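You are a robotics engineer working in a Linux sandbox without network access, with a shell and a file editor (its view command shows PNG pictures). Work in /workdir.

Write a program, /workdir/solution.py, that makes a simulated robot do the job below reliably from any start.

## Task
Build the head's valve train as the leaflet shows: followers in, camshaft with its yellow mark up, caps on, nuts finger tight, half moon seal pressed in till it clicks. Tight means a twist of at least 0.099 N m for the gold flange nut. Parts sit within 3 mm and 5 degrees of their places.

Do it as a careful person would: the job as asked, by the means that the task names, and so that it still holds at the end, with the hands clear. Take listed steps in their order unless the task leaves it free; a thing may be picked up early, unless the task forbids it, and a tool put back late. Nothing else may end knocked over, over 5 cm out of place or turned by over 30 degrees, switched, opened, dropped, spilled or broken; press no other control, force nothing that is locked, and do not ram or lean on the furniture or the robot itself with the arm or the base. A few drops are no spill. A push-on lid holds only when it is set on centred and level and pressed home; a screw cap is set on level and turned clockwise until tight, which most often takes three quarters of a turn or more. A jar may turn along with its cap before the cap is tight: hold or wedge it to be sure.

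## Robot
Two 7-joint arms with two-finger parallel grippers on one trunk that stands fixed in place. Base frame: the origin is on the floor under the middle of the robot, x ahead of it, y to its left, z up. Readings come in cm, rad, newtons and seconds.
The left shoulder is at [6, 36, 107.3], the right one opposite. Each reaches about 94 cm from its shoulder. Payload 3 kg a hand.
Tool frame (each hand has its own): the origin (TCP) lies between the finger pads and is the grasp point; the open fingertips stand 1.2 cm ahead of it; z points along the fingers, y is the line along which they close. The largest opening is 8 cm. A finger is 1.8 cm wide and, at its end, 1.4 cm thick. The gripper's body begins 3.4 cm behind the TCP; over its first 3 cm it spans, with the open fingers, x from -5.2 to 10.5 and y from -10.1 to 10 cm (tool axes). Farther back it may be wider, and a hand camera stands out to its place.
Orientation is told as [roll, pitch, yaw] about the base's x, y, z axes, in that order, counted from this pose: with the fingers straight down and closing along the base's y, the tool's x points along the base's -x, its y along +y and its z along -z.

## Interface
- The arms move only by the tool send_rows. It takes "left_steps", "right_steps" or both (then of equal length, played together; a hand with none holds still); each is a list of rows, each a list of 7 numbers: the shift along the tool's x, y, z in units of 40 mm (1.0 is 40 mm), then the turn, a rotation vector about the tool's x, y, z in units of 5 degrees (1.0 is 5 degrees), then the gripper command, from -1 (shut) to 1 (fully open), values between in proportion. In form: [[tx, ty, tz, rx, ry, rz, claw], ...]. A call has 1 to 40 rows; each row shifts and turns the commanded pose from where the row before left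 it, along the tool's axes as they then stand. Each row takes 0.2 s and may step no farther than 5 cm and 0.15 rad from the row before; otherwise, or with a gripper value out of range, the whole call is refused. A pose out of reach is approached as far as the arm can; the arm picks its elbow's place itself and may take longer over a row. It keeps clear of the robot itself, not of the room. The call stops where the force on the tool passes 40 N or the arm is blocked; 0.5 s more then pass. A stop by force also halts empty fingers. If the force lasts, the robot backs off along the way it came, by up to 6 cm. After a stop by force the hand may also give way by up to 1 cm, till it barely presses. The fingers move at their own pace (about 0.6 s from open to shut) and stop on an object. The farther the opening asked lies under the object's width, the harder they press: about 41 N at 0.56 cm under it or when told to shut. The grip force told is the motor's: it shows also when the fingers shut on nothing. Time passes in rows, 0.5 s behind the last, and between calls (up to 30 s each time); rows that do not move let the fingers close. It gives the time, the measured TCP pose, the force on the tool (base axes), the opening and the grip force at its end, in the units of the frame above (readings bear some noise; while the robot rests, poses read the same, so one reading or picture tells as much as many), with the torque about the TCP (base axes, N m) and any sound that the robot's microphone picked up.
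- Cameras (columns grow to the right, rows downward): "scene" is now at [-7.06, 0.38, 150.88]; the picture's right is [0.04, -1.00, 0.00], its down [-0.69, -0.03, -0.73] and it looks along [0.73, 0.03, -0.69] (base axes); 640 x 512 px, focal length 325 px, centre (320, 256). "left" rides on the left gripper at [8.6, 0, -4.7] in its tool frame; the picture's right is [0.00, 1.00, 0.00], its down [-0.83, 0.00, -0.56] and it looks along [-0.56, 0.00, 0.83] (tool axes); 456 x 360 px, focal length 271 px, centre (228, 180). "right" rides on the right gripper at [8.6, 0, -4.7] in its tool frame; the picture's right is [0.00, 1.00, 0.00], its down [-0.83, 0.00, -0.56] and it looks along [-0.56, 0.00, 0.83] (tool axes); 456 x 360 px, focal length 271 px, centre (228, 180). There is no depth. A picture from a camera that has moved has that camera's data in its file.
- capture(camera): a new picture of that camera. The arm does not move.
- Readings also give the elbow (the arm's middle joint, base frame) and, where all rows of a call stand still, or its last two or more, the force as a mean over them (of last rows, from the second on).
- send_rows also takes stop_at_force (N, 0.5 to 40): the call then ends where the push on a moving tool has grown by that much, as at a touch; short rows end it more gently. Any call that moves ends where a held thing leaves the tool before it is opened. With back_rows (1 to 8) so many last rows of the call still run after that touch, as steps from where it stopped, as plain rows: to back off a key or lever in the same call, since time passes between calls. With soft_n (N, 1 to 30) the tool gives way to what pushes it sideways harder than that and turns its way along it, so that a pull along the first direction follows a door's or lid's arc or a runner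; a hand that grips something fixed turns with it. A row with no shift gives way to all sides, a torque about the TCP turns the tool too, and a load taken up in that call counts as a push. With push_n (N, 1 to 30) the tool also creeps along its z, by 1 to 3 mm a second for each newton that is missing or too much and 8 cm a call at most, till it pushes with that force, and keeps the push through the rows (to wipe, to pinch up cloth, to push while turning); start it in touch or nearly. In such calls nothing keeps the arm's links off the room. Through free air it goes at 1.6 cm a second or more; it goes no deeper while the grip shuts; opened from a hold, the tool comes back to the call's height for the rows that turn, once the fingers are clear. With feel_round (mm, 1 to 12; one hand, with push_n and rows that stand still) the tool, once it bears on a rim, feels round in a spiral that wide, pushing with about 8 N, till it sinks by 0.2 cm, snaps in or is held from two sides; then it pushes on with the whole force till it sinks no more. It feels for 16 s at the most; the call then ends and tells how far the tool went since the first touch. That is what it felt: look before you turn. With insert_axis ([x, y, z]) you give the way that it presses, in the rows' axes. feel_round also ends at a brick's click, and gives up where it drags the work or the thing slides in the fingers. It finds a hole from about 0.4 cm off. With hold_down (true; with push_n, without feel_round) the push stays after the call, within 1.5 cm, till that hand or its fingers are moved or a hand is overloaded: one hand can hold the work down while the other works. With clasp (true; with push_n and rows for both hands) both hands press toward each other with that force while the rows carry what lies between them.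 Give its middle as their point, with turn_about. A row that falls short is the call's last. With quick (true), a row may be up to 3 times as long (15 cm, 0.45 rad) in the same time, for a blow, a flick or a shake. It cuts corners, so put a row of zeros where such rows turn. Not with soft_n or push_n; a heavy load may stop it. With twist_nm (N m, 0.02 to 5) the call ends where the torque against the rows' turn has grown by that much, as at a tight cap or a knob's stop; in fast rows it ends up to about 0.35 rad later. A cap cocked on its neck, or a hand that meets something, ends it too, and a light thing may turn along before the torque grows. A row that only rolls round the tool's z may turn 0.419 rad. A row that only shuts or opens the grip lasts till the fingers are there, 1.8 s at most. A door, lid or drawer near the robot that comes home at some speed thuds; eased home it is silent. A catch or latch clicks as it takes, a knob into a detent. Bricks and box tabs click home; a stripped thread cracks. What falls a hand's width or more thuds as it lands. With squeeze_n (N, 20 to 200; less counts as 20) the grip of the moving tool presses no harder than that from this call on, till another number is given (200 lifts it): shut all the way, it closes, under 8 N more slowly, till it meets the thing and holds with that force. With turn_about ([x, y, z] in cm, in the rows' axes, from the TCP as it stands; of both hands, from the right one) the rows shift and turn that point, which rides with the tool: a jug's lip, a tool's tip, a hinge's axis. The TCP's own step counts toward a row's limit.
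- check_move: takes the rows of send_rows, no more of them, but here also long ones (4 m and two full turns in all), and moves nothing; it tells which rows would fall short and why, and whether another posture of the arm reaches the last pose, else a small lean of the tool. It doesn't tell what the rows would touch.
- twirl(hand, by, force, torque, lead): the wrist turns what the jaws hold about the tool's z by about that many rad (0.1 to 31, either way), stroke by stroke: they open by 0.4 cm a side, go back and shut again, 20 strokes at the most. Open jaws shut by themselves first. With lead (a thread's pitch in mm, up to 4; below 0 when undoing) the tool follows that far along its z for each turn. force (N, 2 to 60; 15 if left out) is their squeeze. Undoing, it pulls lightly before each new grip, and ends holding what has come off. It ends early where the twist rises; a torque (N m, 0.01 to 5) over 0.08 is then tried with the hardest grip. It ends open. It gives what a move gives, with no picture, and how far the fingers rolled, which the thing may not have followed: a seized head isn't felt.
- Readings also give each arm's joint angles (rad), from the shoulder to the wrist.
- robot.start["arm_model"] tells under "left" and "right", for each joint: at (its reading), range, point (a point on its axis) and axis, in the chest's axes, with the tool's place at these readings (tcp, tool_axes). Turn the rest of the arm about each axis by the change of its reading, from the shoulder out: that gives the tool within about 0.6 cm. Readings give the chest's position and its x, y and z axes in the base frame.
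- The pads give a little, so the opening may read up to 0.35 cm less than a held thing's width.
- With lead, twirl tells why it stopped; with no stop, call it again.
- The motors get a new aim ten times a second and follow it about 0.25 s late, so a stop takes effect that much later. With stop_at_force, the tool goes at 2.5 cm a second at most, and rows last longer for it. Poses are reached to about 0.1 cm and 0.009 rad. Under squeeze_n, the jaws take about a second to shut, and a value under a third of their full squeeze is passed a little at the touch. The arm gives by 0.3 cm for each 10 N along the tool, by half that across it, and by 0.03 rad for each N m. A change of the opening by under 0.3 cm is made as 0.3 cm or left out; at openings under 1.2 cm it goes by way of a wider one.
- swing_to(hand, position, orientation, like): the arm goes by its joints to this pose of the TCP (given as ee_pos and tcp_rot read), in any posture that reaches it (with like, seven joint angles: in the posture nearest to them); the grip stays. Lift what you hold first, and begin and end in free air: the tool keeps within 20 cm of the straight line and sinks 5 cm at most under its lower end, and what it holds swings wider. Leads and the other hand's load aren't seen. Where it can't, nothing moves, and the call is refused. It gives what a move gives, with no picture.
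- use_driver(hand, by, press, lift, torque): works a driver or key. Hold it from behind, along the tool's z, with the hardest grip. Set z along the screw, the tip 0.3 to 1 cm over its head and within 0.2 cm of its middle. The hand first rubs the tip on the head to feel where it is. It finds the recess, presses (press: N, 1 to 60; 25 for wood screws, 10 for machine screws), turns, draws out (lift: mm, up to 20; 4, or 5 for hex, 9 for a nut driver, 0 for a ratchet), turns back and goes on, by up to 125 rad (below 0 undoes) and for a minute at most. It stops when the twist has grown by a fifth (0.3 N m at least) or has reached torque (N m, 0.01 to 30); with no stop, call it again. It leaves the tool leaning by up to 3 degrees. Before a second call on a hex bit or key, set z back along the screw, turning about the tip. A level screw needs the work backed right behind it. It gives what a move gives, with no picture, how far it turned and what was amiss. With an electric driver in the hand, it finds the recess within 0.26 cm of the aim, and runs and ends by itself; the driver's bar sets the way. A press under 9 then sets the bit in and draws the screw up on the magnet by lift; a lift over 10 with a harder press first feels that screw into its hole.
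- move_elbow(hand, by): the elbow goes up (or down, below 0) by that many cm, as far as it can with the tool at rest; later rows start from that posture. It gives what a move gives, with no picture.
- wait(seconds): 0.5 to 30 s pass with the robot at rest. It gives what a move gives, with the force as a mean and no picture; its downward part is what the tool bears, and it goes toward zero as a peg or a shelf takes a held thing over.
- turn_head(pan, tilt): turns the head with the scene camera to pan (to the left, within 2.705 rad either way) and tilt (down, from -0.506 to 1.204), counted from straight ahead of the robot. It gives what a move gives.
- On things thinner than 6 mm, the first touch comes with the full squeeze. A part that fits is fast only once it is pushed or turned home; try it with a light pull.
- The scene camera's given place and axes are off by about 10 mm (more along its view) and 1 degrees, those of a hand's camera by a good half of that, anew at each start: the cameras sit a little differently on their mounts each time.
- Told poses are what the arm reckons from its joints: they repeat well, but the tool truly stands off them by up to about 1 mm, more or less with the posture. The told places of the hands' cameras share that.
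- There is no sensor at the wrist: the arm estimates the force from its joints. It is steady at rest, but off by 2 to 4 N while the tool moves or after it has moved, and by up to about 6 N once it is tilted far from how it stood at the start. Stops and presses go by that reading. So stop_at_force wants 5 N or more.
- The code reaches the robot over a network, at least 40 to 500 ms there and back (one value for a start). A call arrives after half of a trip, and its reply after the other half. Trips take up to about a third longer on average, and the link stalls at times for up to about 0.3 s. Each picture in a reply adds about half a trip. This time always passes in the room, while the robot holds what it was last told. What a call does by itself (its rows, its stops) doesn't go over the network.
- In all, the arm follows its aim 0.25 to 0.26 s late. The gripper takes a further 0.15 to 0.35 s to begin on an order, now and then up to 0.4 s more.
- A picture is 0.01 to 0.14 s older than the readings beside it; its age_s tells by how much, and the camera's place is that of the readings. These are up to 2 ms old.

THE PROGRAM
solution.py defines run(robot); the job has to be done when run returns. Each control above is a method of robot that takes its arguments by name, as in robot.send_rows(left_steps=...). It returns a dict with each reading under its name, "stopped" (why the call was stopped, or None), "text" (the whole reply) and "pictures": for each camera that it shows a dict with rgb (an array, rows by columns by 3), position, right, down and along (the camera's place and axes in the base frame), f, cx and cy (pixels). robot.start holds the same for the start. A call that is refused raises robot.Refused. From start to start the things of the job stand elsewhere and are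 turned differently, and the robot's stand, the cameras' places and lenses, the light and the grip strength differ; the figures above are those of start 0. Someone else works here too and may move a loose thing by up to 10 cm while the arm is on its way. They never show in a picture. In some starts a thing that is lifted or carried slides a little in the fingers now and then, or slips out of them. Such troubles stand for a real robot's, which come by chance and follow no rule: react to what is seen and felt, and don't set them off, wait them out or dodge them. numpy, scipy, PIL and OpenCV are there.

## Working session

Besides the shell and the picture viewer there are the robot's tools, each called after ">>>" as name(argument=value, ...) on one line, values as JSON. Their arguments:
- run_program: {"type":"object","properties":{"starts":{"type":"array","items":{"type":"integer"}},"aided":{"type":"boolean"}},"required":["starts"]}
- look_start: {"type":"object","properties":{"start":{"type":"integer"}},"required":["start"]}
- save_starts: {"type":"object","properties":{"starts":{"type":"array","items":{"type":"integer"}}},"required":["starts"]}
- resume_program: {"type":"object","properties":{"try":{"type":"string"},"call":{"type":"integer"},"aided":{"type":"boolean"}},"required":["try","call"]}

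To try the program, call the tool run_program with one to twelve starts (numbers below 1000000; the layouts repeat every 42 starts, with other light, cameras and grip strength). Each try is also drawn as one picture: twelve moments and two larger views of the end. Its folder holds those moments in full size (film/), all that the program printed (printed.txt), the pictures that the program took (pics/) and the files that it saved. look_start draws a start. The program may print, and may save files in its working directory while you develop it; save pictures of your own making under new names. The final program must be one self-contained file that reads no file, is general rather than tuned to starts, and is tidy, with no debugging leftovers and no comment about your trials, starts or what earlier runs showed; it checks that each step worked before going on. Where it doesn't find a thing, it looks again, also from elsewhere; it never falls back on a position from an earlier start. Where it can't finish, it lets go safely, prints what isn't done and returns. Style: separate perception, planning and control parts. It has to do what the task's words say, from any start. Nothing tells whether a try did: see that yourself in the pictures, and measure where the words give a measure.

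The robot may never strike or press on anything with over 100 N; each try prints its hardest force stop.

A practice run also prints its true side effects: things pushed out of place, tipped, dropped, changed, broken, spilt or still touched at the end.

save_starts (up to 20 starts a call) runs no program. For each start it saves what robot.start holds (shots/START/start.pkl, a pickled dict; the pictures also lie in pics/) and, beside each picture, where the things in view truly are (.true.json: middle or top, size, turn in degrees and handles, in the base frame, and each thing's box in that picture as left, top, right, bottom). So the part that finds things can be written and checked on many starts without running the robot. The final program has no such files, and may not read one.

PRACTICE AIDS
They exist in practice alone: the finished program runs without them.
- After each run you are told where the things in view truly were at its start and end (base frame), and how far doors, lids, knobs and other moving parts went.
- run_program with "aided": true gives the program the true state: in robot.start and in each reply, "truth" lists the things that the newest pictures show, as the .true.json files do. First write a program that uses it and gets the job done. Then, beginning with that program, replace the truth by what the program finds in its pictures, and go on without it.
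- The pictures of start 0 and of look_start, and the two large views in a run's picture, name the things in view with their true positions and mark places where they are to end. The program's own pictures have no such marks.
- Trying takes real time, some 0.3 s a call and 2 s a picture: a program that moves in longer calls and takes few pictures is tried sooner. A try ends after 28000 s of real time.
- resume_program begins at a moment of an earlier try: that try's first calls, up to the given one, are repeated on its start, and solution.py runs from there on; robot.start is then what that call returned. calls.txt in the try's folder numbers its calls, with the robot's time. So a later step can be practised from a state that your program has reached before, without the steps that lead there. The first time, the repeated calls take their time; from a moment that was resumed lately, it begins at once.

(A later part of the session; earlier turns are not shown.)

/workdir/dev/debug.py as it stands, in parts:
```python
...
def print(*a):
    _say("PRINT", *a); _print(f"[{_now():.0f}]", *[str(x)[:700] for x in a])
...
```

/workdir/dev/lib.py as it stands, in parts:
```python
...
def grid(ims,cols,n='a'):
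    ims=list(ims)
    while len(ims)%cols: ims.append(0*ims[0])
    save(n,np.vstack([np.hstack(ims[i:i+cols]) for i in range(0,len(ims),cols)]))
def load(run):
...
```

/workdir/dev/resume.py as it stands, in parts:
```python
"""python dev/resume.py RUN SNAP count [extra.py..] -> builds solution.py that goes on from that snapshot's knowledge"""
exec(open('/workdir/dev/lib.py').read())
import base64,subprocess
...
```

```bash
cd /workdir; sed -n 330,700p dev/src/g_job.py
```

```text
    def __init__(self, arm, part, pose):
        self.arm, self.part, self.pose = arm, part, pose
        self.sway = 8 if part.kind is CAMSHAFT else 1
        self.looked, _ = self.seen(pose, arm.look(), 0.4, self.sway)

    def seen(self, guess, view, sink, turn):
        part = align(self.part.at(view.tool @ guess), [view], held_freedoms(view.tool, sink, turn))
        return inverse(view.tool) @ part.pose, agreement(part, view)

    def check(self):
        """Looks whether the part has slid in the fingers, allows for that and tells so; a long slide has to show clearly."""
        if self.arm.gap < 0.5:
            raise Dropped(f"the {self.part.kind.name} is not in the fingers")
        view = self.arm.look()
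        doubts = ((0.5, self.sway), (1.4, self.sway), (1.4, 20))
        poses, scores = map(np.array, zip(*(self.seen(self.looked, view, *doubt) for doubt in doubts)))
        looked = poses[np.argmax(scores * (1, 0.85, 0.7) * (scores > (0, 0.25, 0.25)))]
        slide = looked @ inverse(self.looked)
        centre = apply(self.pose, self.part.shape.centre)
        moves = np.linalg.norm(apply(slide, centre) - centre)
        turns = np.degrees(Rotation.from_matrix(slide[:3, :3]).magnitude())
        slid = moves > 0.15 or turns > (1 if self.part.kind is CAMSHAFT else 4)
        if slid:
            self.pose, self.looked = slide @ self.pose, looked
        return slid


class Job:
    """The steps of the leaflet, each made of moves that are checked as they go."""

    TRIES = 24

    def __init__(self, robot):
        self.bench = Bench(robot)
        self.arms = self.bench.arms
        self.part = None
        self.done = []

    def prepare(self):
        bench = self.bench
        bench.find_head()
        for arm in sorted(self.arms, key=lambda arm: arm.parked):
            bench.calibrate(arm)
        for kind in (FOLLOWER, CAMSHAFT, NUT, CAP):
            bench.search(kind)
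        for point, distance in (((0, -7, FLOOR_Z), 22), ((0, 7, FLOOR_Z), 22), ((-17, 17, BENCH_Z), 27)):
            with suppress(Trouble):
                bench.survey(point, distance)

    def plan(self, parts, goal):
        """The small part that gets to the goal most easily, and its next leg."""
        bench, kind = self.bench, parts[0].kind
        upright = [part for part in parts if part.upright]
        options = [(part, plan_direct(self.arms, bench.relief(part), part, goal)) for part in upright]
        if upright and not any(leg and leg.cost < 4 for _, leg in options):
            spots = bench.spots(kind)
            options += [(part, plan_relay(self.arms, bench.relief(part), part, goal, spots)) for part in upright]
        if not any(leg for _, leg in options):
            spots = bench.spots(kind, rough=True)
            options = [(part, plan_rescue(self.arms, bench.relief(part), part, spots)) for part in parts]
        options = [(part, leg) for part, leg in options if leg]
        if not options:
            self.part = parts[0]
            raise Lost(f"no way to bring the {kind.name} to its place")
        return min(options, key=lambda option: option[1].cost + (0 if option[1].last else 1))

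    def grasp(self, part, leg):
        """Closes the fingers on a part; returns its pose in the tool's frame."""
        arm = leg.arm
        arm.opening = leg.grip.opening
        near = leg.take @ shift(z=-2.8) if part.kind is CAMSHAFT else shift(z=1.4) @ leg.take
        self.bench.bring(arm, shift(z=2.1) @ near)
        arm.go(near)
        if arm.touch(leg.take, 9, 0.4) and arm.pose[2, 3] > leg.take[2, 3] + leg.grip.leeway:
            arm.shunned.append(leg.take)
            arm.go(near)
            arm.rise(2)
            raise Lost(f"something is in the way at the {part.kind.name}")
        arm.close(FITS[part.kind].squeeze)
        if not leg.grasps(arm.gap):
            arm.shunned.append(leg.take)
            self.let_go(arm, part)
            raise Lost(f"the fingers did not get the {part.kind.name} properly")
        off = (inverse(leg.take) @ arm.pose)[:3, 3]
        return shift(-off[0], 0, -off[2]) @ inverse(leg.grip.pose)

    def let_go(self, arm, part):
        arm.open_to(arm.gap + OPEN_TO_LEAVE + 0.1)
        if part.kind is CAMSHAFT:
            arm.go(arm.aim @ shift(z=-2), 1.0)
        arm.rise(4.5)

    def carry(self, hold, place, above):
        """Brings a held part over a place; returns the tool's pose for leaving it there."""
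        arm = hold.arm
        if hold.part.kind is CAMSHAFT:
            self.bench.bring(arm, within_reach(arm, shift(z=above + 6) @ place @ inverse(hold.pose)), hold)
            hold.check()
            arm.go(within_reach(arm, shift(z=above + 5.5) @ place @ inverse(hold.pose)))
            arm.touch(shift(z=above + 0.5) @ place @ inverse(hold.pose), 12, 0.5)
        else:
            self.bench.bring(arm, shift(z=above) @ place @ inverse(hold.pose), hold)
        slid = hold.check()
        leave = place @ inverse(hold.pose)
        if slid and np.isinf(strain(arm, self.bench.relief(hold.part), shift(z=0.8) @ leave[None], arm.gap, REACH + 1)[0]):
            raise Trouble(f"the {hold.part.kind.name} has turned too far in the fingers")
        arm.go(shift(z=above - 0.4) @ leave)
        return leave

    def set_down(self, hold, place):
        """Lowers a held part onto whatever is under this place, and lets go."""
        arm = hold.arm
        leave = self.carry(hold, place, 2.2)
        if not arm.touch(shift(z=-2) @ leave, 6):
            raise Trouble(f"nothing bears the {hold.part.kind.name} there")
        hold.part.pose = arm.pose @ hold.pose
        if hold.part.kind is FOLLOWER and hold.part.upright and arm.pose[2, 3] > leave[2, 3] + 0.2:
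            arm.feel_in(3)
            hold.part.pose = arm.pose @ hold.pose
        self.let_go(arm, hold.part)

    def insert(self, hold, place):
        """Lowers a held part into its seat, feeling for the way in if it meets a rim, and lets go."""
        arm, part = hold.arm, hold.part
        fit, relief = FITS[part.kind], self.bench.relief(part)
        for width_mm in (3, 4, 5):
            leave = self.carry(hold, place, fit.meets - fit.let_go + 1.0)
            lower = np.array([shift(z=-depth) @ leave for depth in np.arange(0, fit.let_go - fit.rests + 0.26, 0.05)])
            roomy = np.isfinite(strain(arm, relief, lower, arm.gap + OPEN_TO_LEAVE, REACH + 0.4))
            arm.touch(lower[max(0, np.cumprod(roomy).sum() - 1)], 12 if part.kind is CAMSHAFT else 6)
            seated, inside = leave[2, 3] - fit.let_go, fit.inside
            if arm.pose[2, 3] - seated > inside:
                rim = min(arm.pose[2, 3] - seated, fit.meets + 0.3)
                inside = max(inside, rim - (fit.meets - fit.inside) - 0.1)
                if arm.feel_in(width_mm) and part.kind is NUT:
                    inside = max(inside, fit.meets)
            if arm.pose[2, 3] - seated < inside:
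                part.pose = shift(z=fit.rests - fit.let_go) @ place
                self.let_go(arm, part)
                return
        raise Trouble(f"the {part.kind.name} does not go in")

    def put_back(self, hold, take):
        """Frees the hand of a part that cannot be left where it was meant to go, in the pose in which it took it."""
        for _ in range(2):
            try:
                place = take @ hold.pose
                return self.set_down(hold, shift(*hold.part.centre - hold.part.at(place).centre) @ place)
            except Lost:
                raise
            except Trouble as trouble:
                print(trouble)
        hold.arm.touch(shift(z=BENCH_Z - hold.arm.aim[2, 3]) @ hold.arm.aim, 6, 0.5)
        self.let_go(hold.arm, hold.part)
        raise Dropped(f"the {hold.part.kind.name} was set down on the way")

    def move(self, part, leg):
        """Takes a part along one leg; if it cannot be left at the end, it is put back."""
        held = self.grasp(part, leg)
        self.bench.taken.append(part.at(part.pose))
        part.cradled = False
        hold = Hold(leg.arm, part, held)
        try:
            leg.arm.go(shift(z=1.6) @ leg.arm.aim, 0.6)
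            (self.insert if leg.last else self.set_down)(hold, leg.leave @ inverse(leg.grip.pose))
        except Lost:
            raise
        except Trouble:
            leg.arm.shunned.append(leg.leave)
            self.put_back(hold, leg.take)
            raise

    def feel_seat(self, part):
        """Presses lightly on a part that was let go, and feels whether it has gone down into its seat."""
        top = apply(part.pose, [0, 0, part.shape.height])
        arm, flush = plan_press(self.arms, self.bench.relief(part), [top], range(0, 360, 30))
        above = FITS[part.kind].inside + 0.5
        arm.close(20)
        self.bench.bring(arm, shift(z=above + 0.5) @ flush)
        height = arm.press(flush, (above, -0.7), 7)
        if height < -0.4:
            raise Lost(f"the {part.kind.name} is not in its seat")
        if height > 0.25:
            part.pose, part.seat = shift(z=height) @ part.pose, None
            raise Trouble(f"the {part.kind.name} has not gone down into its seat")

    def roll_back(self, camshaft, roll):
        """Takes back some of the camshaft's roll where it lies, by its sprocket."""
        leg = plan_roll(self.arms, self.bench.relief(camshaft), camshaft, roll)
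        if leg is None:
            raise Trouble("no arm can roll the camshaft")
        self.grasp(camshaft, leg)
        try:
            leg.arm.follow(about_axis(camshaft.pose, leg.take, leg.leave))
        finally:
            self.let_go(leg.arm, camshaft)

    def true_up(self, camshaft):
        """Rolls the camshaft in its bearings till its mark is up; if it is too far round, it has to come out again."""
        camshaft.pose = np.eye(4)
        for _ in range(6):
            view = self.bench.overlook(np.array([0, SPROCKET_Y + 3, 0]), 17)
            seen = align(camshaft, [view], loose_freedoms(0.3, 0.3, 0.5))
            if agreement(seen, view) < 0.6 * LIKENESS[CAMSHAFT] or np.linalg.norm(seen.pose[:3, 3]) > 0.35:
                raise Lost("the camshaft does not lie in its bearings")
            roll = self.bench.roll(seen.pose, view)
            if abs(roll) < 2:
                return
            if abs(roll) > 2 * MOST_ROLL and not camshaft.fitted:
                camshaft.seat = None
                break
            self.roll_back(camshaft, roll)
        raise Trouble("the camshaft's mark is not up")

    def run_down(self, nut):
        """Grips a nut on its stud by its flats, and winds it down till it is tight."""
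        strokes = plan_strokes(self.arms, self.bench.relief(nut), nut.seat[:3, 3], LOWEST_TIPS)
        arm, yaw = strokes.arm, strokes.first - (strokes.first - yaw_of(nut.pose)) % 60
        tool = nut_tool(nut.seat[:3, 3], tips_at(nut), yaw, strokes.pitch)
        arm.opening = NUT_OPENING
        self.bench.bring(arm, shift(z=2) @ tool)
        try:
            arm.go(shift(z=1) @ tool)
            if arm.touch(tool, 9):
                raise Trouble("the fingers do not get round the nut")
            arm.close(FITS[NUT].squeeze)
            if not 1.1 < arm.gap < 1.34:
                raise (Lost if arm.gap < 1.0 else Trouble)("the fingers did not get the nut by its flats")
            self.wind(nut, strokes, yaw)
        finally:
            arm.open_to(NUT_OPENING)
            arm.rise(3)
        if nut.over_seat > 0.26:
            raise Trouble("the nut jams before it is down")

    def wind(self, nut, strokes, yaw):
        """Turns a gripped nut clockwise, stroke by stroke, till the fingers slip over its corners twice running."""
        def turning(start, end, tips):
            count = int(np.ceil(abs(end - start) / (7.5 if strokes.pitch else 20) - 1e-6))
            return [nut_tool(nut.seat[:3, 3], tips, yaw, strokes.pitch) for yaw in np.linspace(start, end, count + 1)]

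        arm, last = strokes.arm, strokes.first - strokes.sweep
        flats, slips, back = arm.gap, 0, []
        while slips < 2:
            if nut.over_seat < -0.45:
                raise Trouble("the nut turns and turns without getting tight")
            pressed = tips_at(nut) - (0.12 if nut.over_seat > 0.51 else 0.03)
            halfway, gaps = max(last, yaw - 30), []
            for steps in (back + turning(yaw, halfway, pressed), turning(halfway, last, pressed)[1:] + turning(last, last, pressed)):
                if arm.play(steps) or arm.gap < 1.0 or arm.off_aim():
                    raise Trouble("the fingers lost the nut")
                gaps.append(arm.gap)
            slips = slips + 1 if max(gaps) > flats + 0.06 else 0
            if not slips:
                nut.pose = nut.pose @ shift(z=NUT_LEAD * (last - yaw) / 360) @ spin(z=last - yaw)
            yaw = strokes.first
            back = [NUT_OPENING] + turning(last, yaw, pressed)[1:] + turning(yaw, yaw, tips_at(nut)) * 2 + [0.0]

    def press_home(self, seal):
        """Presses the seal with the shut fingertips, harder each time, till it clicks."""
        for force, step in ((30, 0.1), (40, 0.2), (40, 0.35), (40, 0.5), (40, 0.5)):
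            arm, flush = plan_press(self.arms, self.bench.relief(), [(0, NOTCH_Y + 0.7, 0)], (0, 180))
            arm.close(20)
            self.bench.bring(arm, shift(z=2.5) @ flush)
            if arm.press(flush, (1.5, -4.5), force, step) < -0.7:
                raise Lost("the seal is not in its notch")
            if any(each.heard_click for each in self.arms):
                arm.rise(4)
                return
        raise Stuck("the seal does not click")

    def candidates(self, kind):
        """The loose parts that may be taken next: first any that has fallen over or lies in the head."""
        bench = self.bench
        for look in (lambda: bench.search(kind), lambda: bench.recover(kind, np.zeros(3)), None):
            parts = [part for part in bench.loose(kind) if part.seat is None]
            if parts:
                return [part for part in parts if part.in_head or not part.upright] or parts
            if look:
                bench.patience = 5
                look()
        raise Stuck(f"no {kind.name} is to be seen")

    def fetch(self, kind, seat):
        """Takes the handiest part of a kind one leg nearer to a seat."""
        bench, goal = self.bench, shift(z=FITS[kind].let_go) @ seat
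        self.part, leg = self.plan(self.candidates(kind), goal)
        if not leg.topples:
            bench.measure(self.part, leg)
            _, leg = self.plan([self.part], goal)
        self.move(self.part, leg)
        if leg.last:
            self.part.seat = seat
        elif leg.topples:
            bench.parts.remove(self.part)
            bench.recover(kind, self.part.centre, [self.part.centre])

    def fetch_camshaft(self, kind, seat):
        """Lays the camshaft in its bearings if its mark is about up; if not, it goes on its rest and is rolled there."""
        bench = self.bench
        self.part = camshaft = self.candidates(kind)[0]
        for _ in range(10):
            roll = bench.measure_camshaft(camshaft)
            if abs(roll) < MOST_ROLL or not bench.on_rest(camshaft):
                break
            self.roll_back(camshaft, roll)
        relief = bench.relief(camshaft)
        if abs(roll) < MOST_ROLL and (leg := plan_direct(self.arms, relief, camshaft, seat)):
            self.move(camshaft, leg)
            camshaft.seat = seat
        elif bench.rest is not None and (leg := plan_to_rest(self.arms, relief, camshaft, bench.rest)):
            self.move(camshaft, leg)
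        else:
            raise Stuck("no way to bring the camshaft to its place")

    def fit(self, kind, seat):
        """Gets some part of a kind into a seat for good, whatever happens to it on the way."""
        bench = self.bench
        fetch = self.fetch_camshaft if kind is CAMSHAFT else self.fetch
        settle = {CAMSHAFT: self.true_up, NUT: self.run_down, SEAL: self.press_home}.get(kind, self.feel_seat)
        bench.patience = 1
        for arm in self.arms:
            arm.heard_click = False
        for _ in range(self.TRIES):
            try:
                self.part = next((part for part in bench.parts if part.seat is seat), None)
                if self.part is None:
                    fetch(kind, seat)
                else:
                    settle(self.part)
                    self.part.fitted = True
                    return
            except Lost as trouble:
                print(trouble)
                bench.parts.remove(self.part)
                if not isinstance(trouble, Dropped):
                    bench.mistaken.append(self.part)
                bench.recover(kind, bench.working_arm.pose[:3, 3], [self.part.centre])
            except Trouble as trouble:
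                print(trouble)
        raise Stuck(f"gave up on a {kind.name}")

    def build(self):
        self.prepare()
        for kind, fit in FITS.items():
            for seat in fit.seats:
                self.fit(kind, seat)
                self.done.append(kind)
            if kind is CAP:
                self.fit(CAMSHAFT, FITS[CAMSHAFT].seats[0])

    def withdraw(self):
        for arm in self.arms:
            with suppress(Trouble):
                self.bench.park(arm)


def run(robot):
    job = Job(robot)
    try:
        job.build()
    except (Stuck, Trouble) as trouble:
        print("stopped:", trouble)
    job.withdraw()
    for kind, fit in FITS.items():
        if job.done.count(kind) < len(fit.seats):
            print(f"not done: {len(fit.seats) - job.done.count(kind)} x {kind.name}")
```

```bash
cd /workdir; cat dev/lib.py dev/debug.py dev/csstory.py dev/x_force3.py dev/x_ident.py dev/build.sh dev/ed.py
```

```text
import sys,glob,pickle,json,os
_src=''.join(open(f).read() for f in sorted(glob.glob('/workdir/dev/src/*.py')))
exec(compile(_src,'/workdir/dev/all.py','exec'))
open('/workdir/dev/all.py','w').write(_src)
np.set_printoptions(precision=3,suppress=True,linewidth=170)
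def save(n,im): cv2.imwrite(f"/workdir/view/{n}.png",np.clip(np.ascontiguousarray(im[...,::-1]),0,255).astype(np.uint8) if im.ndim==3 else im)
def camview(p):
    T=np.eye(4); T[:3,:3]=Rotation.from_matrix(np.stack([p['right'],p['down'],p['along']],1)).as_matrix(); T[:3,3]=p['position']
    return View(p,T,np.eye(4),99)
def overlay(shape,pose,view,size=340,g=.7,text='',draw=True,pad=1.25):
    rows=shape.seen_from(apply(inverse(pose),view.eye)); uv=view.project(apply(pose,rows[:,0]))
    c=(uv.min(0)+uv.max(0))/2; h=min(240,(uv.max(0)-uv.min(0)).max()/2*pad+4); k=size/2/h
    M=np.array([[k,0,size/2-k*c[0]],[0,k,size/2-k*c[1]]])
    im=cv2.warpAffine(view.rgb,M,(size,size),flags=cv2.INTER_CUBIC); im=(255*(np.clip(im,0,255)/255)**g).astype(np.uint8)
    if draw:
        for u in uv*k+M[:,2]: cv2.circle(im,(int(round(u[0])),int(round(u[1]))),1 if size>250 else 0,(255,0,0),-1)
    cv2.putText(im,text,(3,14),0,.45,(0,255,0),1); return im
def grid(ims,cols,n='a'):
    ims=list(ims)
    while len(ims)%cols: ims.append(0*ims[0])
    save(n,np.vstack([np.hstack(ims[i:i+cols]) for i in range(0,len(ims),cols)]))
def load(run):
    import glob as _g
    d=sorted(_g.glob(f'/workdir/runs/{run:03d}_*'))[0] if isinstance(run,int) else '/workdir/runs/'+run
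    L=pickle.load(open(d+'/log.pkl','rb')); L['dir']=d
    class _V:
        def __init__(s): s.c={}
        def __len__(s): return len(L['views'])
        def __getitem__(s,i):
            if i not in s.c:
                r=dict(L['views'][i])
                if 'rgb' not in r: r['rgb']=cv2.imread(f'{d}/v{i}.png')[...,::-1]
                v=View(r,r['tool'],r['mount'],r['gap']); v.rec=r; v.number=i; s.c[i]=v
            return s.c[i]
    L['V']=_V()
    return L
KINDS={k.name:k for k in (FOLLOWER,CAMSHAFT,CAP,NUT,SEAL)}
def tri(*obs):
    A=np.zeros((3,3)); b=np.zeros(3); rays=[]
    for v,u,w in obs:
        d=(v.tool@v.mount)[:3,:3]@np.r_[(np.array([u,w])-v.middle)/v.focal,1]; d/=np.linalg.norm(d); P=np.eye(3)-np.outer(d,d); A+=P; b+=P@v.eye; rays.append((P,v.eye))
    x=np.linalg.solve(A,b); return x.round(2),[round(float(np.linalg.norm(P@(x-e))),2) for P,e in rays]
def restore(run,snap):
    L=load(run); S=L['snaps'][snap]; s=int(run.split('start')[1])%42
    class R: start=pickle.load(open(f'/workdir/shots/{s}/start.pkl','rb'))
    job=Job(R()); b=job.bench; un=lambda l:[Part(KINDS[n],p,cradled=c,fitted=f,seat=None if not k or k[0] is None else FITS[KINDS[n]].seats[k[0]]) for n,p,c,f,*k in l]
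    b.parts,b.taken,b.rest=un(S['parts']),un(S['taken']),S['rest']; b.surveys=[(job.arms[L['V'][i].rec['side']=='right'],L['V'][i]) for i in S['surveys'] if i is not None]
    for a,d in zip(job.arms,S['arms']): a.__dict__.update(d)
    return job,L
def _t(T):
    e=Rotation.from_matrix((T@FINGERS_DOWN)[:3,:3]).as_euler("ZYX",degrees=True); return f"({T[0,3]:.1f} {T[1,3]:.1f} {T[2,3]:.1f}|{e[0]:.0f} {e[1]:.0f} {e[2]:.0f})"
def spotmap(V,relief):
    s=bare_spots(V,relief); im=np.zeros((361,361,3))
    for v in V:
        c,p,sh=v.plan(np.array([0,0,BENCH_Z]),45,4); im[sh]=c[sh]
    im=255*(im/255)**.7
    k=np.round((s[:,:2]+45)*4).astype(int); im[k[:,1],k[:,0]]=im[k[:,1],k[:,0]]*.5+[0,120,0]; return im


# ---- DEV WRAPPER (not part of the final file) ----
import pickle as _pk, time as _tm, traceback as _tb
np.set_printoptions(precision=2, suppress=True, linewidth=200)
_LOG = []
_STATE = {"job": None, "ctx": []}
def _now():
    j = _STATE["job"]
    return j.arms[0].readings.get("time", 0) if j else 0
def _say(*a):
    _print(f"[{_now():7.1f}]", "  " * len(_STATE["ctx"]), *a, flush=True, file=_FILE)
_print, _FILE = print, open("log.txt", "w")
def print(*a):
    _say("PRINT", *a); _print(f"[{_now():.0f}]", *[str(x)[:700] for x in a])
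def _p(T):
    e = Rotation.from_matrix(T[:3, :3]).as_euler("ZYX", degrees=True)
    return f"({T[0,3]:.2f} {T[1,3]:.2f} {T[2,3]:.2f} | {e[0]:.1f} {e[1]:.1f} {e[2]:.1f})"
def _t(T):
    return _p(T @ FINGERS_DOWN)
def _fmt(a):
    if isinstance(a, Part): return f"{a.kind.name}{_p(a.pose)}"
    if isinstance(a, Kind): return a.name
    if isinstance(a, Arm): return a.side
    if isinstance(a, Leg): return f"Leg[{a.arm.side} take{_t(a.take)} leave{_t(a.leave)} last={a.last} w={a.grip.width} cost={a.cost:.2f}]"
    if isinstance(a, Hold): return "hold" + _p(a.pose)
    if isinstance(a, str): return a[:20].replace("\n", " ")
    if isinstance(a, View): return f"view{getattr(a,'number','?')}"
    if isinstance(a, np.ndarray) and a.shape == (4, 4): return _p(a)
    if isinstance(a, (list, tuple)): return "[" + ", ".join(_fmt(x) for x in a) + "]"
    if isinstance(a, (float, np.floating)): return f"{a:.3f}"
    return str(a)[:120]
def _trace(cls, name, args=True, result=True):
    f = getattr(cls, name)
    def g(self, *a, **k):
        _say(">", name, " ".join(_fmt(x) for x in a) if args and name not in ("plan", "grasp", "seen") else "") if name not in ("plan", "seen") else None
        _STATE["ctx"].append(name); c = _tm.process_time()
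        try:
            r = f(self, *a, **k)
        finally:
            _STATE["ctx"].pop()
        if result and r is not None: _say("<", name, _fmt(r), f"cpu {_tm.process_time()-c:.1f}")
        return r
    setattr(cls, name, g)
_TRUE = {"cam follower": "follower", "new camshaft": "camshaft", "cam cap": "cap", "gold flange nut": "nut", "half moon seal": "seal"}
def _look(self):
    reply = self.robot.capture(camera=self.side)
    pic = reply["pictures"][self.side]
    v = View(pic, self.pose, self.mount, self.gap); v.number = len(_LOG); v.truth = reply.get("truth")
    j = _STATE["job"]
    cv2.imwrite(f"v{len(_LOG)}.png", np.ascontiguousarray(pic["rgb"][..., ::-1]))
    _LOG.append(dict(f=pic["f"], cx=pic["cx"], cy=pic["cy"], tool=self.pose, mount=self.mount, origin=self.origin,
                     side=self.side, truth=reply.get("truth"), ctx=list(_STATE["ctx"]), time=_now(), gap=self.gap,
                     parts=[(p.kind.name, p.pose.copy(), p.fitted) for p in j.bench.parts], rest=j.bench.rest))
    near = ""
    if v.truth:
        tcp = (self.origin @ self.pose)[:3, 3]
        ts = [t for t in v.truth if t["name"] in _TRUE]
        if ts:
            t = min(ts, key=lambda t: np.linalg.norm(t["centre"] - tcp))
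            if np.linalg.norm(t["centre"] - tcp) < 12:
                near = f"true {_TRUE[t['name']]} head {apply(inverse(self.origin), t['centre'])} tool {apply(inverse(self.origin @ self.pose), t['centre'])} yaw {t.get('yaw')} tilt {t.get('tilt')}"
    _say(f"look {v.number} {self.side} {_t(self.pose)}", near, "q", np.round(self.readings[self.side + "_joint angles"], 1) if not near else "")
    return v
Arm.look = _look
def _link5(self):
    m = self.robot.start["arm_model"][self.side]; J = [dict(point=p, axis=a, at=t) for p, a, t in zip(m["point"], m["axis"], m["at"])]
    q = self.readings[self.side + "_joint angles"]; T = np.eye(4)
    for j, a in list(zip(J, q))[:5]:
        p = np.array(j["point"], float); T = T @ shift(*p) @ spin(*np.degrees(a - j["at"]) * np.array(j["axis"])) @ shift(*-p)
    w = apply(T, J[5]["point"]); ax = T[:3, :3] @ np.array(J[5]["axis"]) * np.sign(J[5]["axis"][1]) * -self.sign
    C = inverse(self.origin) @ shift(*self.readings["chest position"])
    return apply(C, w), C[:3, :3] @ ax
def _rack(self):
    w, ax = _link5(self)
    pts = apply(inverse(RACK_POSE), [w + k * ax for k in (0, 4, 8)])
    d = np.linalg.norm(np.maximum(np.c_[-1 - pts[:, 0], -1 - pts[:, 1], pts[:, 2] - 16.5], 0), axis=1).min() - 5.5
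    if d < 3 and not np.allclose(self.origin, np.eye(4)): _say("RACK", self.side, f"{d:.1f}", "wrist", w, "model", wrist_at(self, self.pose), "left", ax)
_play = Arm.play
def _play2(self, steps, **o):
    _STATE["calls"] = _STATE.get("calls", 0) + (len(steps) + 39) // 40
    try:
        r = _play(self, steps, **o)
    finally:
        R = self.readings; s = self.side
        snd = [l for l in R.get("text", "").split("\n") if any(w in l.lower() for w in ("sound", "hear", "click", "snap", "thud", "crack", "microphone"))]
        _rack(self)
        q = R[s + "_joint angles"]; odd = bool(self.contorted)
        if odd != _STATE.get("odd" + s, False): _STATE["odd" + s] = odd; _say("POSTURE", s, "odd" if odd else "fine", q, _t(self.pose))
        if not R["stopped"] and "push_n" not in o and self.off_aim(): _say("OFF AIM", _t(self.aim), _t(self.pose), R[s + "_joint angles"], R[s + "_ft_force"])
        if o or R["stopped"] or snd or VERBOSE or _STATE["ctx"][-1:] == ["run_down"]:
            _say(f"#{_STATE['calls'] + len(_LOG)}", s, len(steps), {k: v for k, v in o.items() if k != "insert_axis"}, _t(self.pose), "gap", self.gap, "F", R[s + "_ft_force"], *(["T", R[s + "_ft_torque"]] if _STATE["ctx"][-1:] == ["run_down"] else []), "|", (R["stopped"] or "").replace("the force on the tool changed by as much as was asked", "TOUCH").replace("stopped in ", "")[:150], snd or "")
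    return r
Arm.play = _play2
VERBOSE = False
_swing = Arm.swing_home
def _swing2(self):
    q = self.readings[self.side + "_joint angles"]; _STATE["calls"] = _STATE.get("calls", 0) + 1
    _swing(self); _say("SWING", self.side, q, "->", self.readings[self.side + "_joint angles"], self.readings["stopped"])
Arm.swing_home = _swing2
for _c, _ns in [(Bench, "find_head calibrate survey search measure measure_camshaft recover inspect newcomers roll"), (Hold, "seen"), (Arm, "press"), (Job, "plan grasp set_down insert feel_seat true_up roll_back move run_down press_home fit put_back")]:
    for _n in _ns.split():
        if hasattr(_c, _n): _trace(_c, _n)
_likeness = likeness
def likeness(part, views):
    r = _likeness(part, views)
    if (r > 0.7 * LIKENESS[part.kind] or _STATE["ctx"][-1:] in (["measure"], ["measure_camshaft"])) and not _STATE.get("quiet"):
        _say("likeness", _fmt(part), _fmt(views), f"{r:.2f}")
    return r
_clearest = clearest
def clearest(parts, views):
    _STATE["quiet"] = True
    try: return _clearest(parts, views)
    finally: _STATE["quiet"] = False
_mark = mark_angle
def mark_angle(pose, view):
    r = _mark(pose, view)
    if _STATE["ctx"][-1:] == ["true_up"]: _say("mark", _p(pose), r)
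    return r
_solve = Calibration.solve
def _solve2(self):
    _solve(self); _say("calib", len(self.sightings), [len(s[1]) for s in self.sightings], "head", _p(self.head), "mount", _p(inverse(CAMERA_MOUNT) @ self.mount), f"misfit {self.misfit:.3f}")
Calibration.solve = _solve2
_SNAPS = []
_fit = Job.fit
def _pack(p): return (p.kind.name, p.pose.copy(), p.cradled, p.fitted, None if p.seat is None else [s is p.seat for s in FITS[p.kind].seats].index(True))
def _fit2(self, kind, seat):
    b = self.bench; call = _STATE.get("calls", 0) + len(_LOG)
    _SNAPS.append(dict(call=call, kind=kind.name, done=[k.name for k in self.done], parts=[_pack(p) for p in b.parts], taken=[_pack(p) for p in b.taken], rest=b.rest,
                       surveys=[getattr(v, "number", None) for _, v in b.surveys], arms=[dict(origin=a.origin, mount=a.mount, aim=a.aim, opening=a.opening, parked=a.parked) for a in self.arms]))
    _say("SNAP", len(_SNAPS) - 1, "call", call)
    return _fit(self, kind, seat)
Job.fit = _fit2
_init = Job.__init__
def _init2(self, robot):
    _init(self, robot); _STATE["job"] = self
Job.__init__ = _init2
_run = run
def run(robot):
    try:
        _run(robot)
    except Exception:
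        print(_tb.format_exc())
    finally:
        j = _STATE["job"]
        _pk.dump(dict(snaps=_SNAPS, views=_LOG, origins=[a.origin for a in j.arms], mounts=[a.mount for a in j.arms],
                      parts=[(p.kind.name, p.pose, p.fitted) for p in j.bench.parts], rest=j.bench.rest), open("log.pkl", "wb"))
        _say("END cpu", _tm.process_time())
_lift = Arm.lift_elbow
def _lift2(self):
    w0 = _link5(self)[0]; p0 = self.pose; _STATE["calls"] = _STATE.get("calls", 0) + 1
    _lift(self); _say("ELBOW", w0, "->", _link5(self)[0], "tool moved", (self.pose - p0)[:3, 3], self.readings["stopped"])
Arm.lift_elbow = _lift2
import re,sys,glob
for d in sorted(glob.glob(f'/workdir/runs/{sys.argv[1]}_*')):
    print('==',d.split('/')[-1]); line=''
    for l in open(d+'/log.txt'):
        m=re.match(r'\[ *([\d.]+)\]',l)
        if not m: continue
        t=float(m[1]); f=lambda s:' '.join('%.0f'%float(x) for x in re.findall(r'-?\d+\.\d*',s))
        if 'FORCED' in l:
            print(line); r=re.search(r'at \[(.*?)\] \[(?:\(.new camshaft., \[(.*?)\], (\S+), (\S+)\))?',l)
            line='%.0f at %s -> %s y%s t%s |'%(t,f(r[1]),r[2],r[3] and round(float(r[3])+90),r[4])
        elif '< inspect' in l:
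            r=re.search(r'\[(\S+), (.*)\]',l); line+=' i%.2f'%float(r[1])+('(%s)'%f(r[2]) if float(r[1])>.8 else '')
        elif '< measure_cam' in l: line+=' r%.0f'%float(l.split()[-3])
        elif '> move' in l: line+=' M'+('L' if 'w=1.4' in l else 'A')+('!' if 'last=True' in l else '')
        elif 'PRINT' in l and 'forced' not in l and 'not done' not in l: line+=' "%s"'%l.split('PRINT ')[1].strip().replace('the camshaft','CS')[:34]
    print(line)

_bring = Bench.bring
_rng = {}
SEED, FAILS, NOWAYS, CPU_CAP, DROPS = 11, 0, 2, 1200, 3
def _truth(arm):
    r = arm.robot.capture(camera="scene"); _STATE["calls"] = _STATE.get("calls", 0) + 1
    return [(t["name"], apply(inverse(arm.origin), t["centre"]).round(1).tolist(), t.get("yaw"), t.get("tilt")) for t in r.get("truth") or [] if "camshaft" in t["name"] or "block" in t["name"] or "rest" in t["name"]]
def _bring2(self, arm, goal, hold=None):
    rng = _rng.setdefault(0, np.random.default_rng(int(abs(self.arms[0].origin[0, 3]) * 1e4) % 9973 + SEED)) if hold else None
    if hold and _STATE.get("direct") and _STATE.get("drops", 0) < DROPS:
        _STATE["drops"] = _STATE.get("drops", 0) + 1; _STATE["direct"] = False
        way = route(arm, self.relief(hold.part), goal, apply(hold.pose, hold.part.shape.points[::3]), FITS[hold.part.kind].clearance, 2.6)
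        k = int(rng.uniform(0.05, 0.95) * len(way)); opened = arm.gap + 0.9
        for each in self.arms:
            if each is not arm: self.park(each)
        arm.play(way[:k] + [opened] + [way[min(k, len(way) - 1)]] * 3)
        at = arm.pose[:3, 3]; arm.rise(3)
        for each in self.arms: self.park(each)
        _say("FORCED", k, len(way), "at", at, _truth(arm))
        raise Dropped("forced drop")
    return _bring(self, arm, goal, hold)
Bench.bring = _bring2
_move = Job.move
def _move2(self, part, leg):
    _STATE["direct"] = leg.last
    return _move(self, part, leg)
Job.move = _move2
def _build(self):
    self.prepare()
    for part, seat in zip(self.bench.loose(FOLLOWER), FITS[FOLLOWER].seats): pass
    self.fit(CAMSHAFT, FITS[CAMSHAFT].seats[0])
    self.done += [CAMSHAFT, SEAL] + [CAP] * 3 + [NUT] * 6 + [FOLLOWER] * 6
Job.build = _build

_identify = identify
def identify(kind, views, point, possible):
    r = _identify(kind, views, point, possible)
    org = [_LOG[v.number]["origin"] for v in views]
    true = {tuple(np.round(apply(inverse(o), t["centre"]), 0)): (apply(inverse(o), t["centre"]), t.get("tilt")) for v, o in zip(views, org) for t in v.truth or [] if _TRUE.get(t["name"]) == kind.name}
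    near = [f"{c} tilt {t}" for c, t in true.values() if np.linalg.norm((c - point)[:2]) < 4]
    _say("IDENT", kind.name, point, [v.number for v in views], "->", None if r is None else f"{r.centre} tilt {np.degrees(np.arccos(np.clip(r.pose[2,2],-1,1))):.0f}", "TRUE", near[:3])
    return r
_recover = Bench.recover
def _recover2(self, kind, near, first=()):
    _STATE["recovers"] = _STATE.get("recovers", 0) + 1
    if _tm.process_time() > CPU_CAP: raise Stuck("DEV: cpu")
    _say("DROP", kind.name, "near", near)
    n = len(self.parts); _recover(self, kind, near, first)
    if len(self.parts) == n:
        _STATE["fails"] = _STATE.get("fails", 0) + 1
        if _STATE["fails"] > FAILS: raise Stuck("DEV: not recovered")
Bench.recover = _recover2
_plan = Job.plan
def _plan2(self, parts, goal):
    try: return _plan(self, parts, goal)
    except Lost:
        _say("NOWAY", _fmt(parts)); _STATE["noway"] = _STATE.get("noway", 0) + 1
        if _STATE["noway"] > NOWAYS: _STATE["noway"] = 0; raise Stuck("DEV: no way")
        raise
Job.plan = _plan2
CPU_CAP, FAILS, NOWAYS = 900, 1, 3
#!/bin/bash
# usage: build.sh [final | extra.py ...]
cd /workdir
if [ "$1" = final ]; then cat dev/src/*.py > solution.py; else cat dev/src/*.py dev/debug.py "$@" > solution.py; fi
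python -c "import ast;ast.parse(open('/workdir/solution.py').read())" && wc -l solution.py
import re
def sub(f,a,b):
    import glob
    p=glob.glob('/workdir/dev/src/'+f+'*')[0]; s=open(p).read(); assert s.count(a)==1,(f,s.count(a),a); open(p,'w').write(s.replace(a,b))
def redef(f,name,new,indent=0):
    """replace def/class `name` (at given indent) by new text"""
    import glob
    p=glob.glob('/workdir/dev/src/'+f+'*')[0]; L=open(p).read().split('\n'); pad=' '*indent
    idx=[i for i,l in enumerate(L) if re.match(pad+r'(def|class) '+name+r'\b',l)]; assert len(idx)==1,(name,idx)
    i=idx[0]; j=i+1
    while j<len(L) and (not L[j].strip() or L[j].startswith(pad+' ')): j+=1
    while not L[j-1].strip(): j-=1
    while L[i-1].startswith(pad+'@'): i-=1
    if new: L[i:j]=new.strip('\n').split('\n')
    else:
        while j<len(L) and not L[j].strip(): j+=1
        del L[i:j]
    open(p,'w').write('\n'.join(L))
```

```bash
cd /workdir; python dev/csstory.py 041 | cut -c1-220 | head -150
```

```text
== 041_start0
 r-0 MA!
152 at -15 -3 7 -> -14.2, -1.2, -7.9 y-4 t10 | i1.59(-14 0 -8 -4 0 0) r10 MA!
264 at -15 -4 7 -> -13.0, 0.0, -8.2 y12 t174 | i1.28(-13 1 -8 12 2 2) r135 ML r135 r135 r135 r67 r38 r12 MA!
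648 at -5 -5 9 -> -22.2, -2.6, -9.9 y30 t165 | i0.00 i0.00 i0.00 i0.00 i0.00 i0.00 i0.00 i0.00 i0.00 i0.00 i0.00 i0.00 i0.00 i0.00 i0.00 i0.00 i0.00 "stopped: DEV: not recovered"
== 041_start1
 r0 MA!
174 at -15 -3 9 -> -18.9, 0.8, -9.0 y30 t30 | i0.55 i0.00 i0.00 i0.00 i0.65 i0.00 i0.00 i0.00 i0.00 i0.00 i0.29 i0.00 i0.00 "stopped: DEV: not recovered"
== 041_start12
 r-0 MA!
148 at -0 -5 9 -> -0.0, -1.4, -0.1 y0 t143 | i0.00 i0.79 i0.00 i0.00 i0.00 i0.00 i0.00 i0.88(0 10 -0 -0 0 0) i0.82(0 10 -0 180 0 0) i1.01(0 0 -0 180 0 0) r135 ML "the part left the fingers" i1.05(0 -0 -0 -0 0 0) "CS's ma
1269 at -15 -2 3 -> -17.1, 1.2, -8.7 y25 t65 | i1.52(-18 2 -9 25 0 -7) r135 ML r48 r40 r4 MA!
1470 at -0 -5 9 -> -0.0, -1.3, -0.1 y0 t70 | "stopped: DEV: cpu"
== 041_start13
 r0 MA!
159 at -16 -4 5 -> -14.2, -0.5, -8.7 y-15 t21 | i1.35(-14 1 -9 -15 2 -7) r20 ML r16 r-1 MA!
333 at -16 -4 -0 -> -15.7, -0.5, -7.9 y-2 t0 | i1.41(-16 1 -8 -2 0 0) r0 MA!
439 at -5 -5 9 -> -12.1, 1.9, -9.6 y-5 t4 | i0.88(-13 3 -8 -1 0 0) i0.90(-12 4 -9 -5 2 -1) i0.53 i0.00 i0.00 i0.00 i0.00 i0.66 i0.46 i0.00 i0.00 i0.71 i0.00 i0.00 i0.00 i0.00 i0.00 r-0 ML "CS is not where it was" "stoppe
== 041_start15
 r0 MA!
181 at -18 -5 9 -> -11.5, -0.9, -9.5 y4 t135 | i0.00 i0.50 i0.70 i0.00 i0.00 i0.61 i0.00 i0.73 i0.50 i0.00 i0.00 i0.00 i0.00 i0.48 "stopped: DEV: not recovered"
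== 041_start16
 r-0 MA!
186 at -8 -5 9 -> -9.6, -1.2, -9.6 y3 t35 | i0.00 i0.00 i0.00 i0.35 i0.47 i0.00 i0.72 i0.61 i0.64 i0.92(-10 0 -9 3 -3 -3) i0.99(-10 0 -9 4 -2 2) i0.55 i0.00 i0.45 i0.73 i0.00 i0.00 i0.00 i0.00 r35 ML r56 ML "the fingers 
== 041_start17
 r0 MA!
174 at -17 -5 9 -> -16.7, -0.9, -7.8 y4 t2 | i1.52(-17 0 -8 4 0 0) r-1 MA!
297 at -2 -5 9 -> -4.3, -0.9, 1.0 y-1 t70 | i0.00 i0.46 i0.48 i0.00 i0.82(-4 10 1 179 0 0) i0.00 i0.00 i0.75 i1.52(-4 0 1 -1 0 0) r68 MA r63 r27 r0 MA!
1096 at 0 -5 9 -> 0.0, -1.3, -0.0 y0 t7 | i0.00 i0.00 i0.83(0 9 -0 180 0 0) i0.00 i0.00 i0.00 i0.00 i0.89(-0 10 -0 0 0 0) i1.59(-0 -0 -0 0 -2 -0)
== 041_start20
 r0 MA!
184 at -15 -3 9 -> -10.6, -0.5, -9.6 y-1 t18 | i0.71 i0.00 i0.00 i0.00 i0.00 i0.65 i0.00 i0.00 i0.00 i0.74 i0.00 i1.01(-11 1 -9 1 -0 -0) r18 ML r22 r0 MA!
1129 at -8 -4 9 -> -11.9, 0.7, -9.6 y-7 t9 | i0.94(-13 2 -9 -4 0 0) i0.00 i0.00 i0.54 i0.00 i1.38(-12 2 -10 -7 -4 -3) r-8 ML "CS is not where it was" "stopped: DEV: cpu"
== 041_start4
 r0 MA!
163 at -9 -3 9 -> -10.7, 0.4, -9.6 y0 t4 | i0.00 i1.42(-11 2 -10 0 -5 -3) r0 ML r15 MA!
400 at -9 -3 9 -> -10.8, 0.6, -9.6 y-1 t23 | i0.00 i0.76 i0.36 i0.00 i0.54 i0.56 i0.00 i0.65 i0.00 i0.85(-11 2 -9 0 -5 1) i0.62 i0.57 i0.63 i0.00 i0.00 i0.00 i0.00 i0.00 i0.00 i0.00 r23 ML r14 MA!
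1965 at -18 -2 2 -> -17.7, 1.0, -7.9 y1 t30 | "stopped: DEV: cpu"
== 041_start6
 r0 MA!
165 at -18 -4 9 -> -17.9, -0.4, -7.9 y6 t50 | i1.57(-18 1 -8 6 0 0) r50 MA r82 r34 MA r42 r11 MA!
452 at -13 -4 9 -> -9.0, -1.0, -9.5 y4 t159 | i0.00 i0.00 i0.00 i0.00 i0.55 i0.00 i0.52 i0.56 i0.44 i0.44 i0.00 i0.57 i0.59 i0.00 i0.00 i0.00 "stopped: DEV: not recovered"
== 041_start7
 r-0 MA!
229 at -15 -5 -0 -> -17.1, -1.7, -8.7 y17 t8 | i1.39(-17 -0 -9 17 -3 -7) r-4 MA!
329 at -2 -5 9 -> -4.2, -1.4, 0.9 y0 t45 | i0.00 i0.90(-4 10 1 -180 0 0) i0.00 i0.00 i0.00 i0.00 i0.51 i1.50(-4 0 1 0 2 -0) r46 MA r29 r-0 MA!
1081 at -0 -5 9 -> 0.0, -1.4, -0.1 y0 t7 | i0.00 i0.00 i0.86(0 10 -0 -180 0 0) i0.00 i0.00 i0.91(0 10 -0 0 0 0) i1.04(0 -0 -0 -180 0 0) r135 MA r135 "the fingers did not get CS properl" "stopped: DEV: cpu"
== 041_start9
 r0 MA!
149 at -15 -3 5 -> -18.7, -0.8, -9.0 y28 t19 | i1.27(-19 0 -9 28 -0 -8) r-17 MA r28 ML r12 MA!
339 at -16 -3 9 -> -15.3, 0.5, -8.6 y1 t136 | i0.71 i0.62 i0.00 i0.00 i0.55 i0.54 i0.59 i0.73 i0.41 i0.59 i0.92(-15 -2 -8 0 5 -4) i0.58 i0.00 i0.00 i0.00 i0.56 "CS is not where it was" "stopped: DEV: cpu"
```

```bash
cd /workdir; grep -E "FORCED|> inspect|look " runs/041_start15/log.txt | cut -c1-150 | sed -n 15,50p; cat > /tmp/a.py <<'E'
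exec(open('/workdir/dev/lib.py').read())
L=load('041_start15'); V=L['V']
idx=[i for i,r in enumerate(L['views']) if 'recover' in r['ctx']]
print(idx[:40])
ims=[]
for i in idx[:12]:
    im=(255*(V[i].rgb/255)**.7).astype(np.uint8).copy(); cv2.putText(im,str(i),(5,20),0,.7,(0,255,0),2); ims.append(im)
grid(ims,4)
E
python - < /tmp/a.py
```

```text
[  112.0]      look 14 left (-20.23 -10.23 5.87 | -119.7 42.1 0.1)  q [ 0.8  0.9  0.1  1.2 -0.8  1.5 -0.9]
[  124.8]      look 15 left (-24.68 -26.01 5.31 | -179.9 41.8 0.4)  q [ 0.8  0.9  0.2  1.3 -1.1  0.8 -1.4]
[  128.0]      look 16 left (-14.62 -26.01 5.38 | -179.9 42.1 0.1)  q [ 0.8  1.1  0.2  0.9 -1.1  0.8 -1.7]
[  132.6]    look 17 left (-8.05 -11.62 9.37 | -150.0 41.9 -0.2)  q [ 0.7  1.   0.1  1.  -0.9  1.1 -1.4]
[  135.5]    look 18 left (-8.00 2.43 9.38 | -150.0 42.0 0.1)  q [ 0.5  0.6  0.1  1.6 -1.1  0.8 -1.3]
[  138.6]    look 19 left (-22.29 7.83 4.67 | -120.2 41.8 0.0)  q [ 0.6  0.5  0.1  1.9 -0.9  1.1 -0.8]
[  141.7]      look 20 left (-22.18 -4.39 1.17 | -119.7 42.1 0.1) true camshaft head [-18.12  -1.46  -7.85] tool [-2.67  2.05  9.75] yaw -92.0 tilt 0 
[  144.6]      look 21 left (-25.67 -16.37 1.21 | -150.1 42.0 -0.1)  q [ 0.8  0.8  0.2  1.5 -1.   1.1 -1. ]
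[  167.7]      look 22 right (-18.19 -4.82 -7.51 | 88.3 -0.0 -4.7) true camshaft head [-18.09  -1.53  -7.85] tool [-3.29  0.02  0.34] yaw -92.0 tilt 0
[  180.7]        FORCED 8 21 at [-18.21  -4.83   8.93] [('new camshaft', [-11.5, -0.9, -9.5], -86.0, 135)]
[  180.7]      > inspect camshaft [-18.11  -1.52  -7.81]
[  189.5]        look 23 left (-23.12 -10.28 7.07 | -119.7 41.8 0.3)  q [ 0.8  0.8  0.2  1.3 -0.8  1.5 -0.9]
[  196.7]        look 24 left (-13.07 7.12 7.08 | 59.8 41.9 0.0)  q [0.2 0.7 0.2 1.6 0.7 1.2 1. ]
[  211.2]        look 25 right (-22.92 7.28 7.11 | 119.8 42.1 -0.1)  q [ 1.   0.7 -0.1  1.5 -0.6  1.3 -0.9]
[  218.3]        look 26 right (-12.95 -10.28 7.04 | -60.4 42.1 -0.3)  q [ 0.4  0.7 -0.2  1.6  0.9  1.3  0.8]
[  232.4]        look 27 left (-26.79 -6.56 6.99 | -149.7 41.9 0.2)  q [ 0.6  0.5  0.4  1.9 -1.1  1.  -1. ]
[  266.7]      look 28 left (-6.92 12.33 5.36 | -90.7 42.2 -0.6)  q [ 0.4  1.   0.2  1.  -0.7  1.6 -0.9]
[  266.7]      > inspect camshaft [-11.27   5.86  -9.78]
[  289.2]        look 29 left (-16.29 -2.91 5.08 | -119.8 41.9 0.0)  q [ 0.6  0.8  0.3  1.4 -0.9  1.4 -0.9]
[  299.3]        look 30 left (-5.69 15.50 8.84 | 60.4 41.8 0.2)  q [-0.   0.9  0.3  1.2  0.5  1.4  1.1]
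[  313.6]        look 31 right (-19.95 10.85 5.01 | 150.1 42.2 0.0)  q [ 0.9  0.7 -0.1  1.7 -0.9  0.9 -1.2]
[  316.7]        look 32 right (-10.54 5.47 8.04 | 150.1 5.2 -0.2)  q [ 0.4  0.8  0.2  1.3 -0.3  1.  -1.9]
[  319.8]        look 33 right (-20.00 10.93 5.01 | 150.0 41.9 0.2)  q [ 0.9  0.7 -0.1  1.6 -0.9  0.9 -1.2]
[  364.6]      look 34 left (-22.31 7.85 4.76 | -120.3 41.7 -0.1)  q [ 0.2  0.5  0.5  1.9 -1.1  1.2 -0.7]
[  364.6]      > inspect camshaft [-12.64   5.1   -9.8 ]
[  387.2]        look 35 left (-17.72 -3.58 5.03 | -119.8 41.8 0.2)  q [ 0.4  0.8  0.5  1.4 -1.1  1.4 -0.8]
[  398.1]        look 36 left (-7.64 13.79 4.99 | 60.1 42.1 -0.1)  q [-0.1  0.9  0.4  1.3  0.4  1.2  1.1]
[  412.8]        look 37 right (-21.29 10.11 4.95 | 150.1 42.2 0.0)  q [ 0.9  0.6 -0.1  1.7 -0.9  0.9 -1.1]
[  421.8]        look 38 right (-7.57 -3.57 4.96 | -60.1 41.9 0.0)  q [ 0.3  0.9 -0.   1.2  0.7  1.3  1. ]
[  430.0]        look 39 right (-17.69 13.86 5.02 | 119.7 41.7 -0.5)  q [ 0.9  1.  -0.1  1.  -0.6  1.4 -1. ]
[  430.0]      > inspect camshaft [-21.22  -0.32  -8.82]
[  462.6]        look 40 right (-26.28 8.37 5.98 | 120.1 41.9 0.2)  q [ 1.   0.7 -0.1  1.6 -0.6  1.3 -0.9]
[  469.7]        look 41 right (-16.18 -9.03 6.05 | -60.0 42.0 -0.2)  q [ 0.4  0.6 -0.2  1.7  0.8  1.2  0.8]
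[  472.7]        look 42 right (-12.52 -5.34 6.02 | -29.9 42.0 0.1)  q [ 0.4  1.  -0.1  1.1  0.6  1.7  0.7]
[  487.2]        look 43 left (-29.94 -5.28 5.79 | -150.3 42.2 -0.1)  q [ 0.3  0.6  0.7  2.  -1.3  1.2 -0.8]
[  495.2]        look 44 left (-16.23 8.35 6.04 | 60.1 41.7 0.0)  q [-0.3  0.7  0.7  1.8  0.3  1.   1.2]
[23, 24, 25, 26, 27, 28, 29, 30, 31, 32, 33, 34, 35, 36, 37, 38, 39, 40, 41, 42, 43, 44, 45, 46, 47, 48, 49, 50, 51, 52, 53, 54, 55, 56, 57, 58, 59, 60, 61, 62]
```

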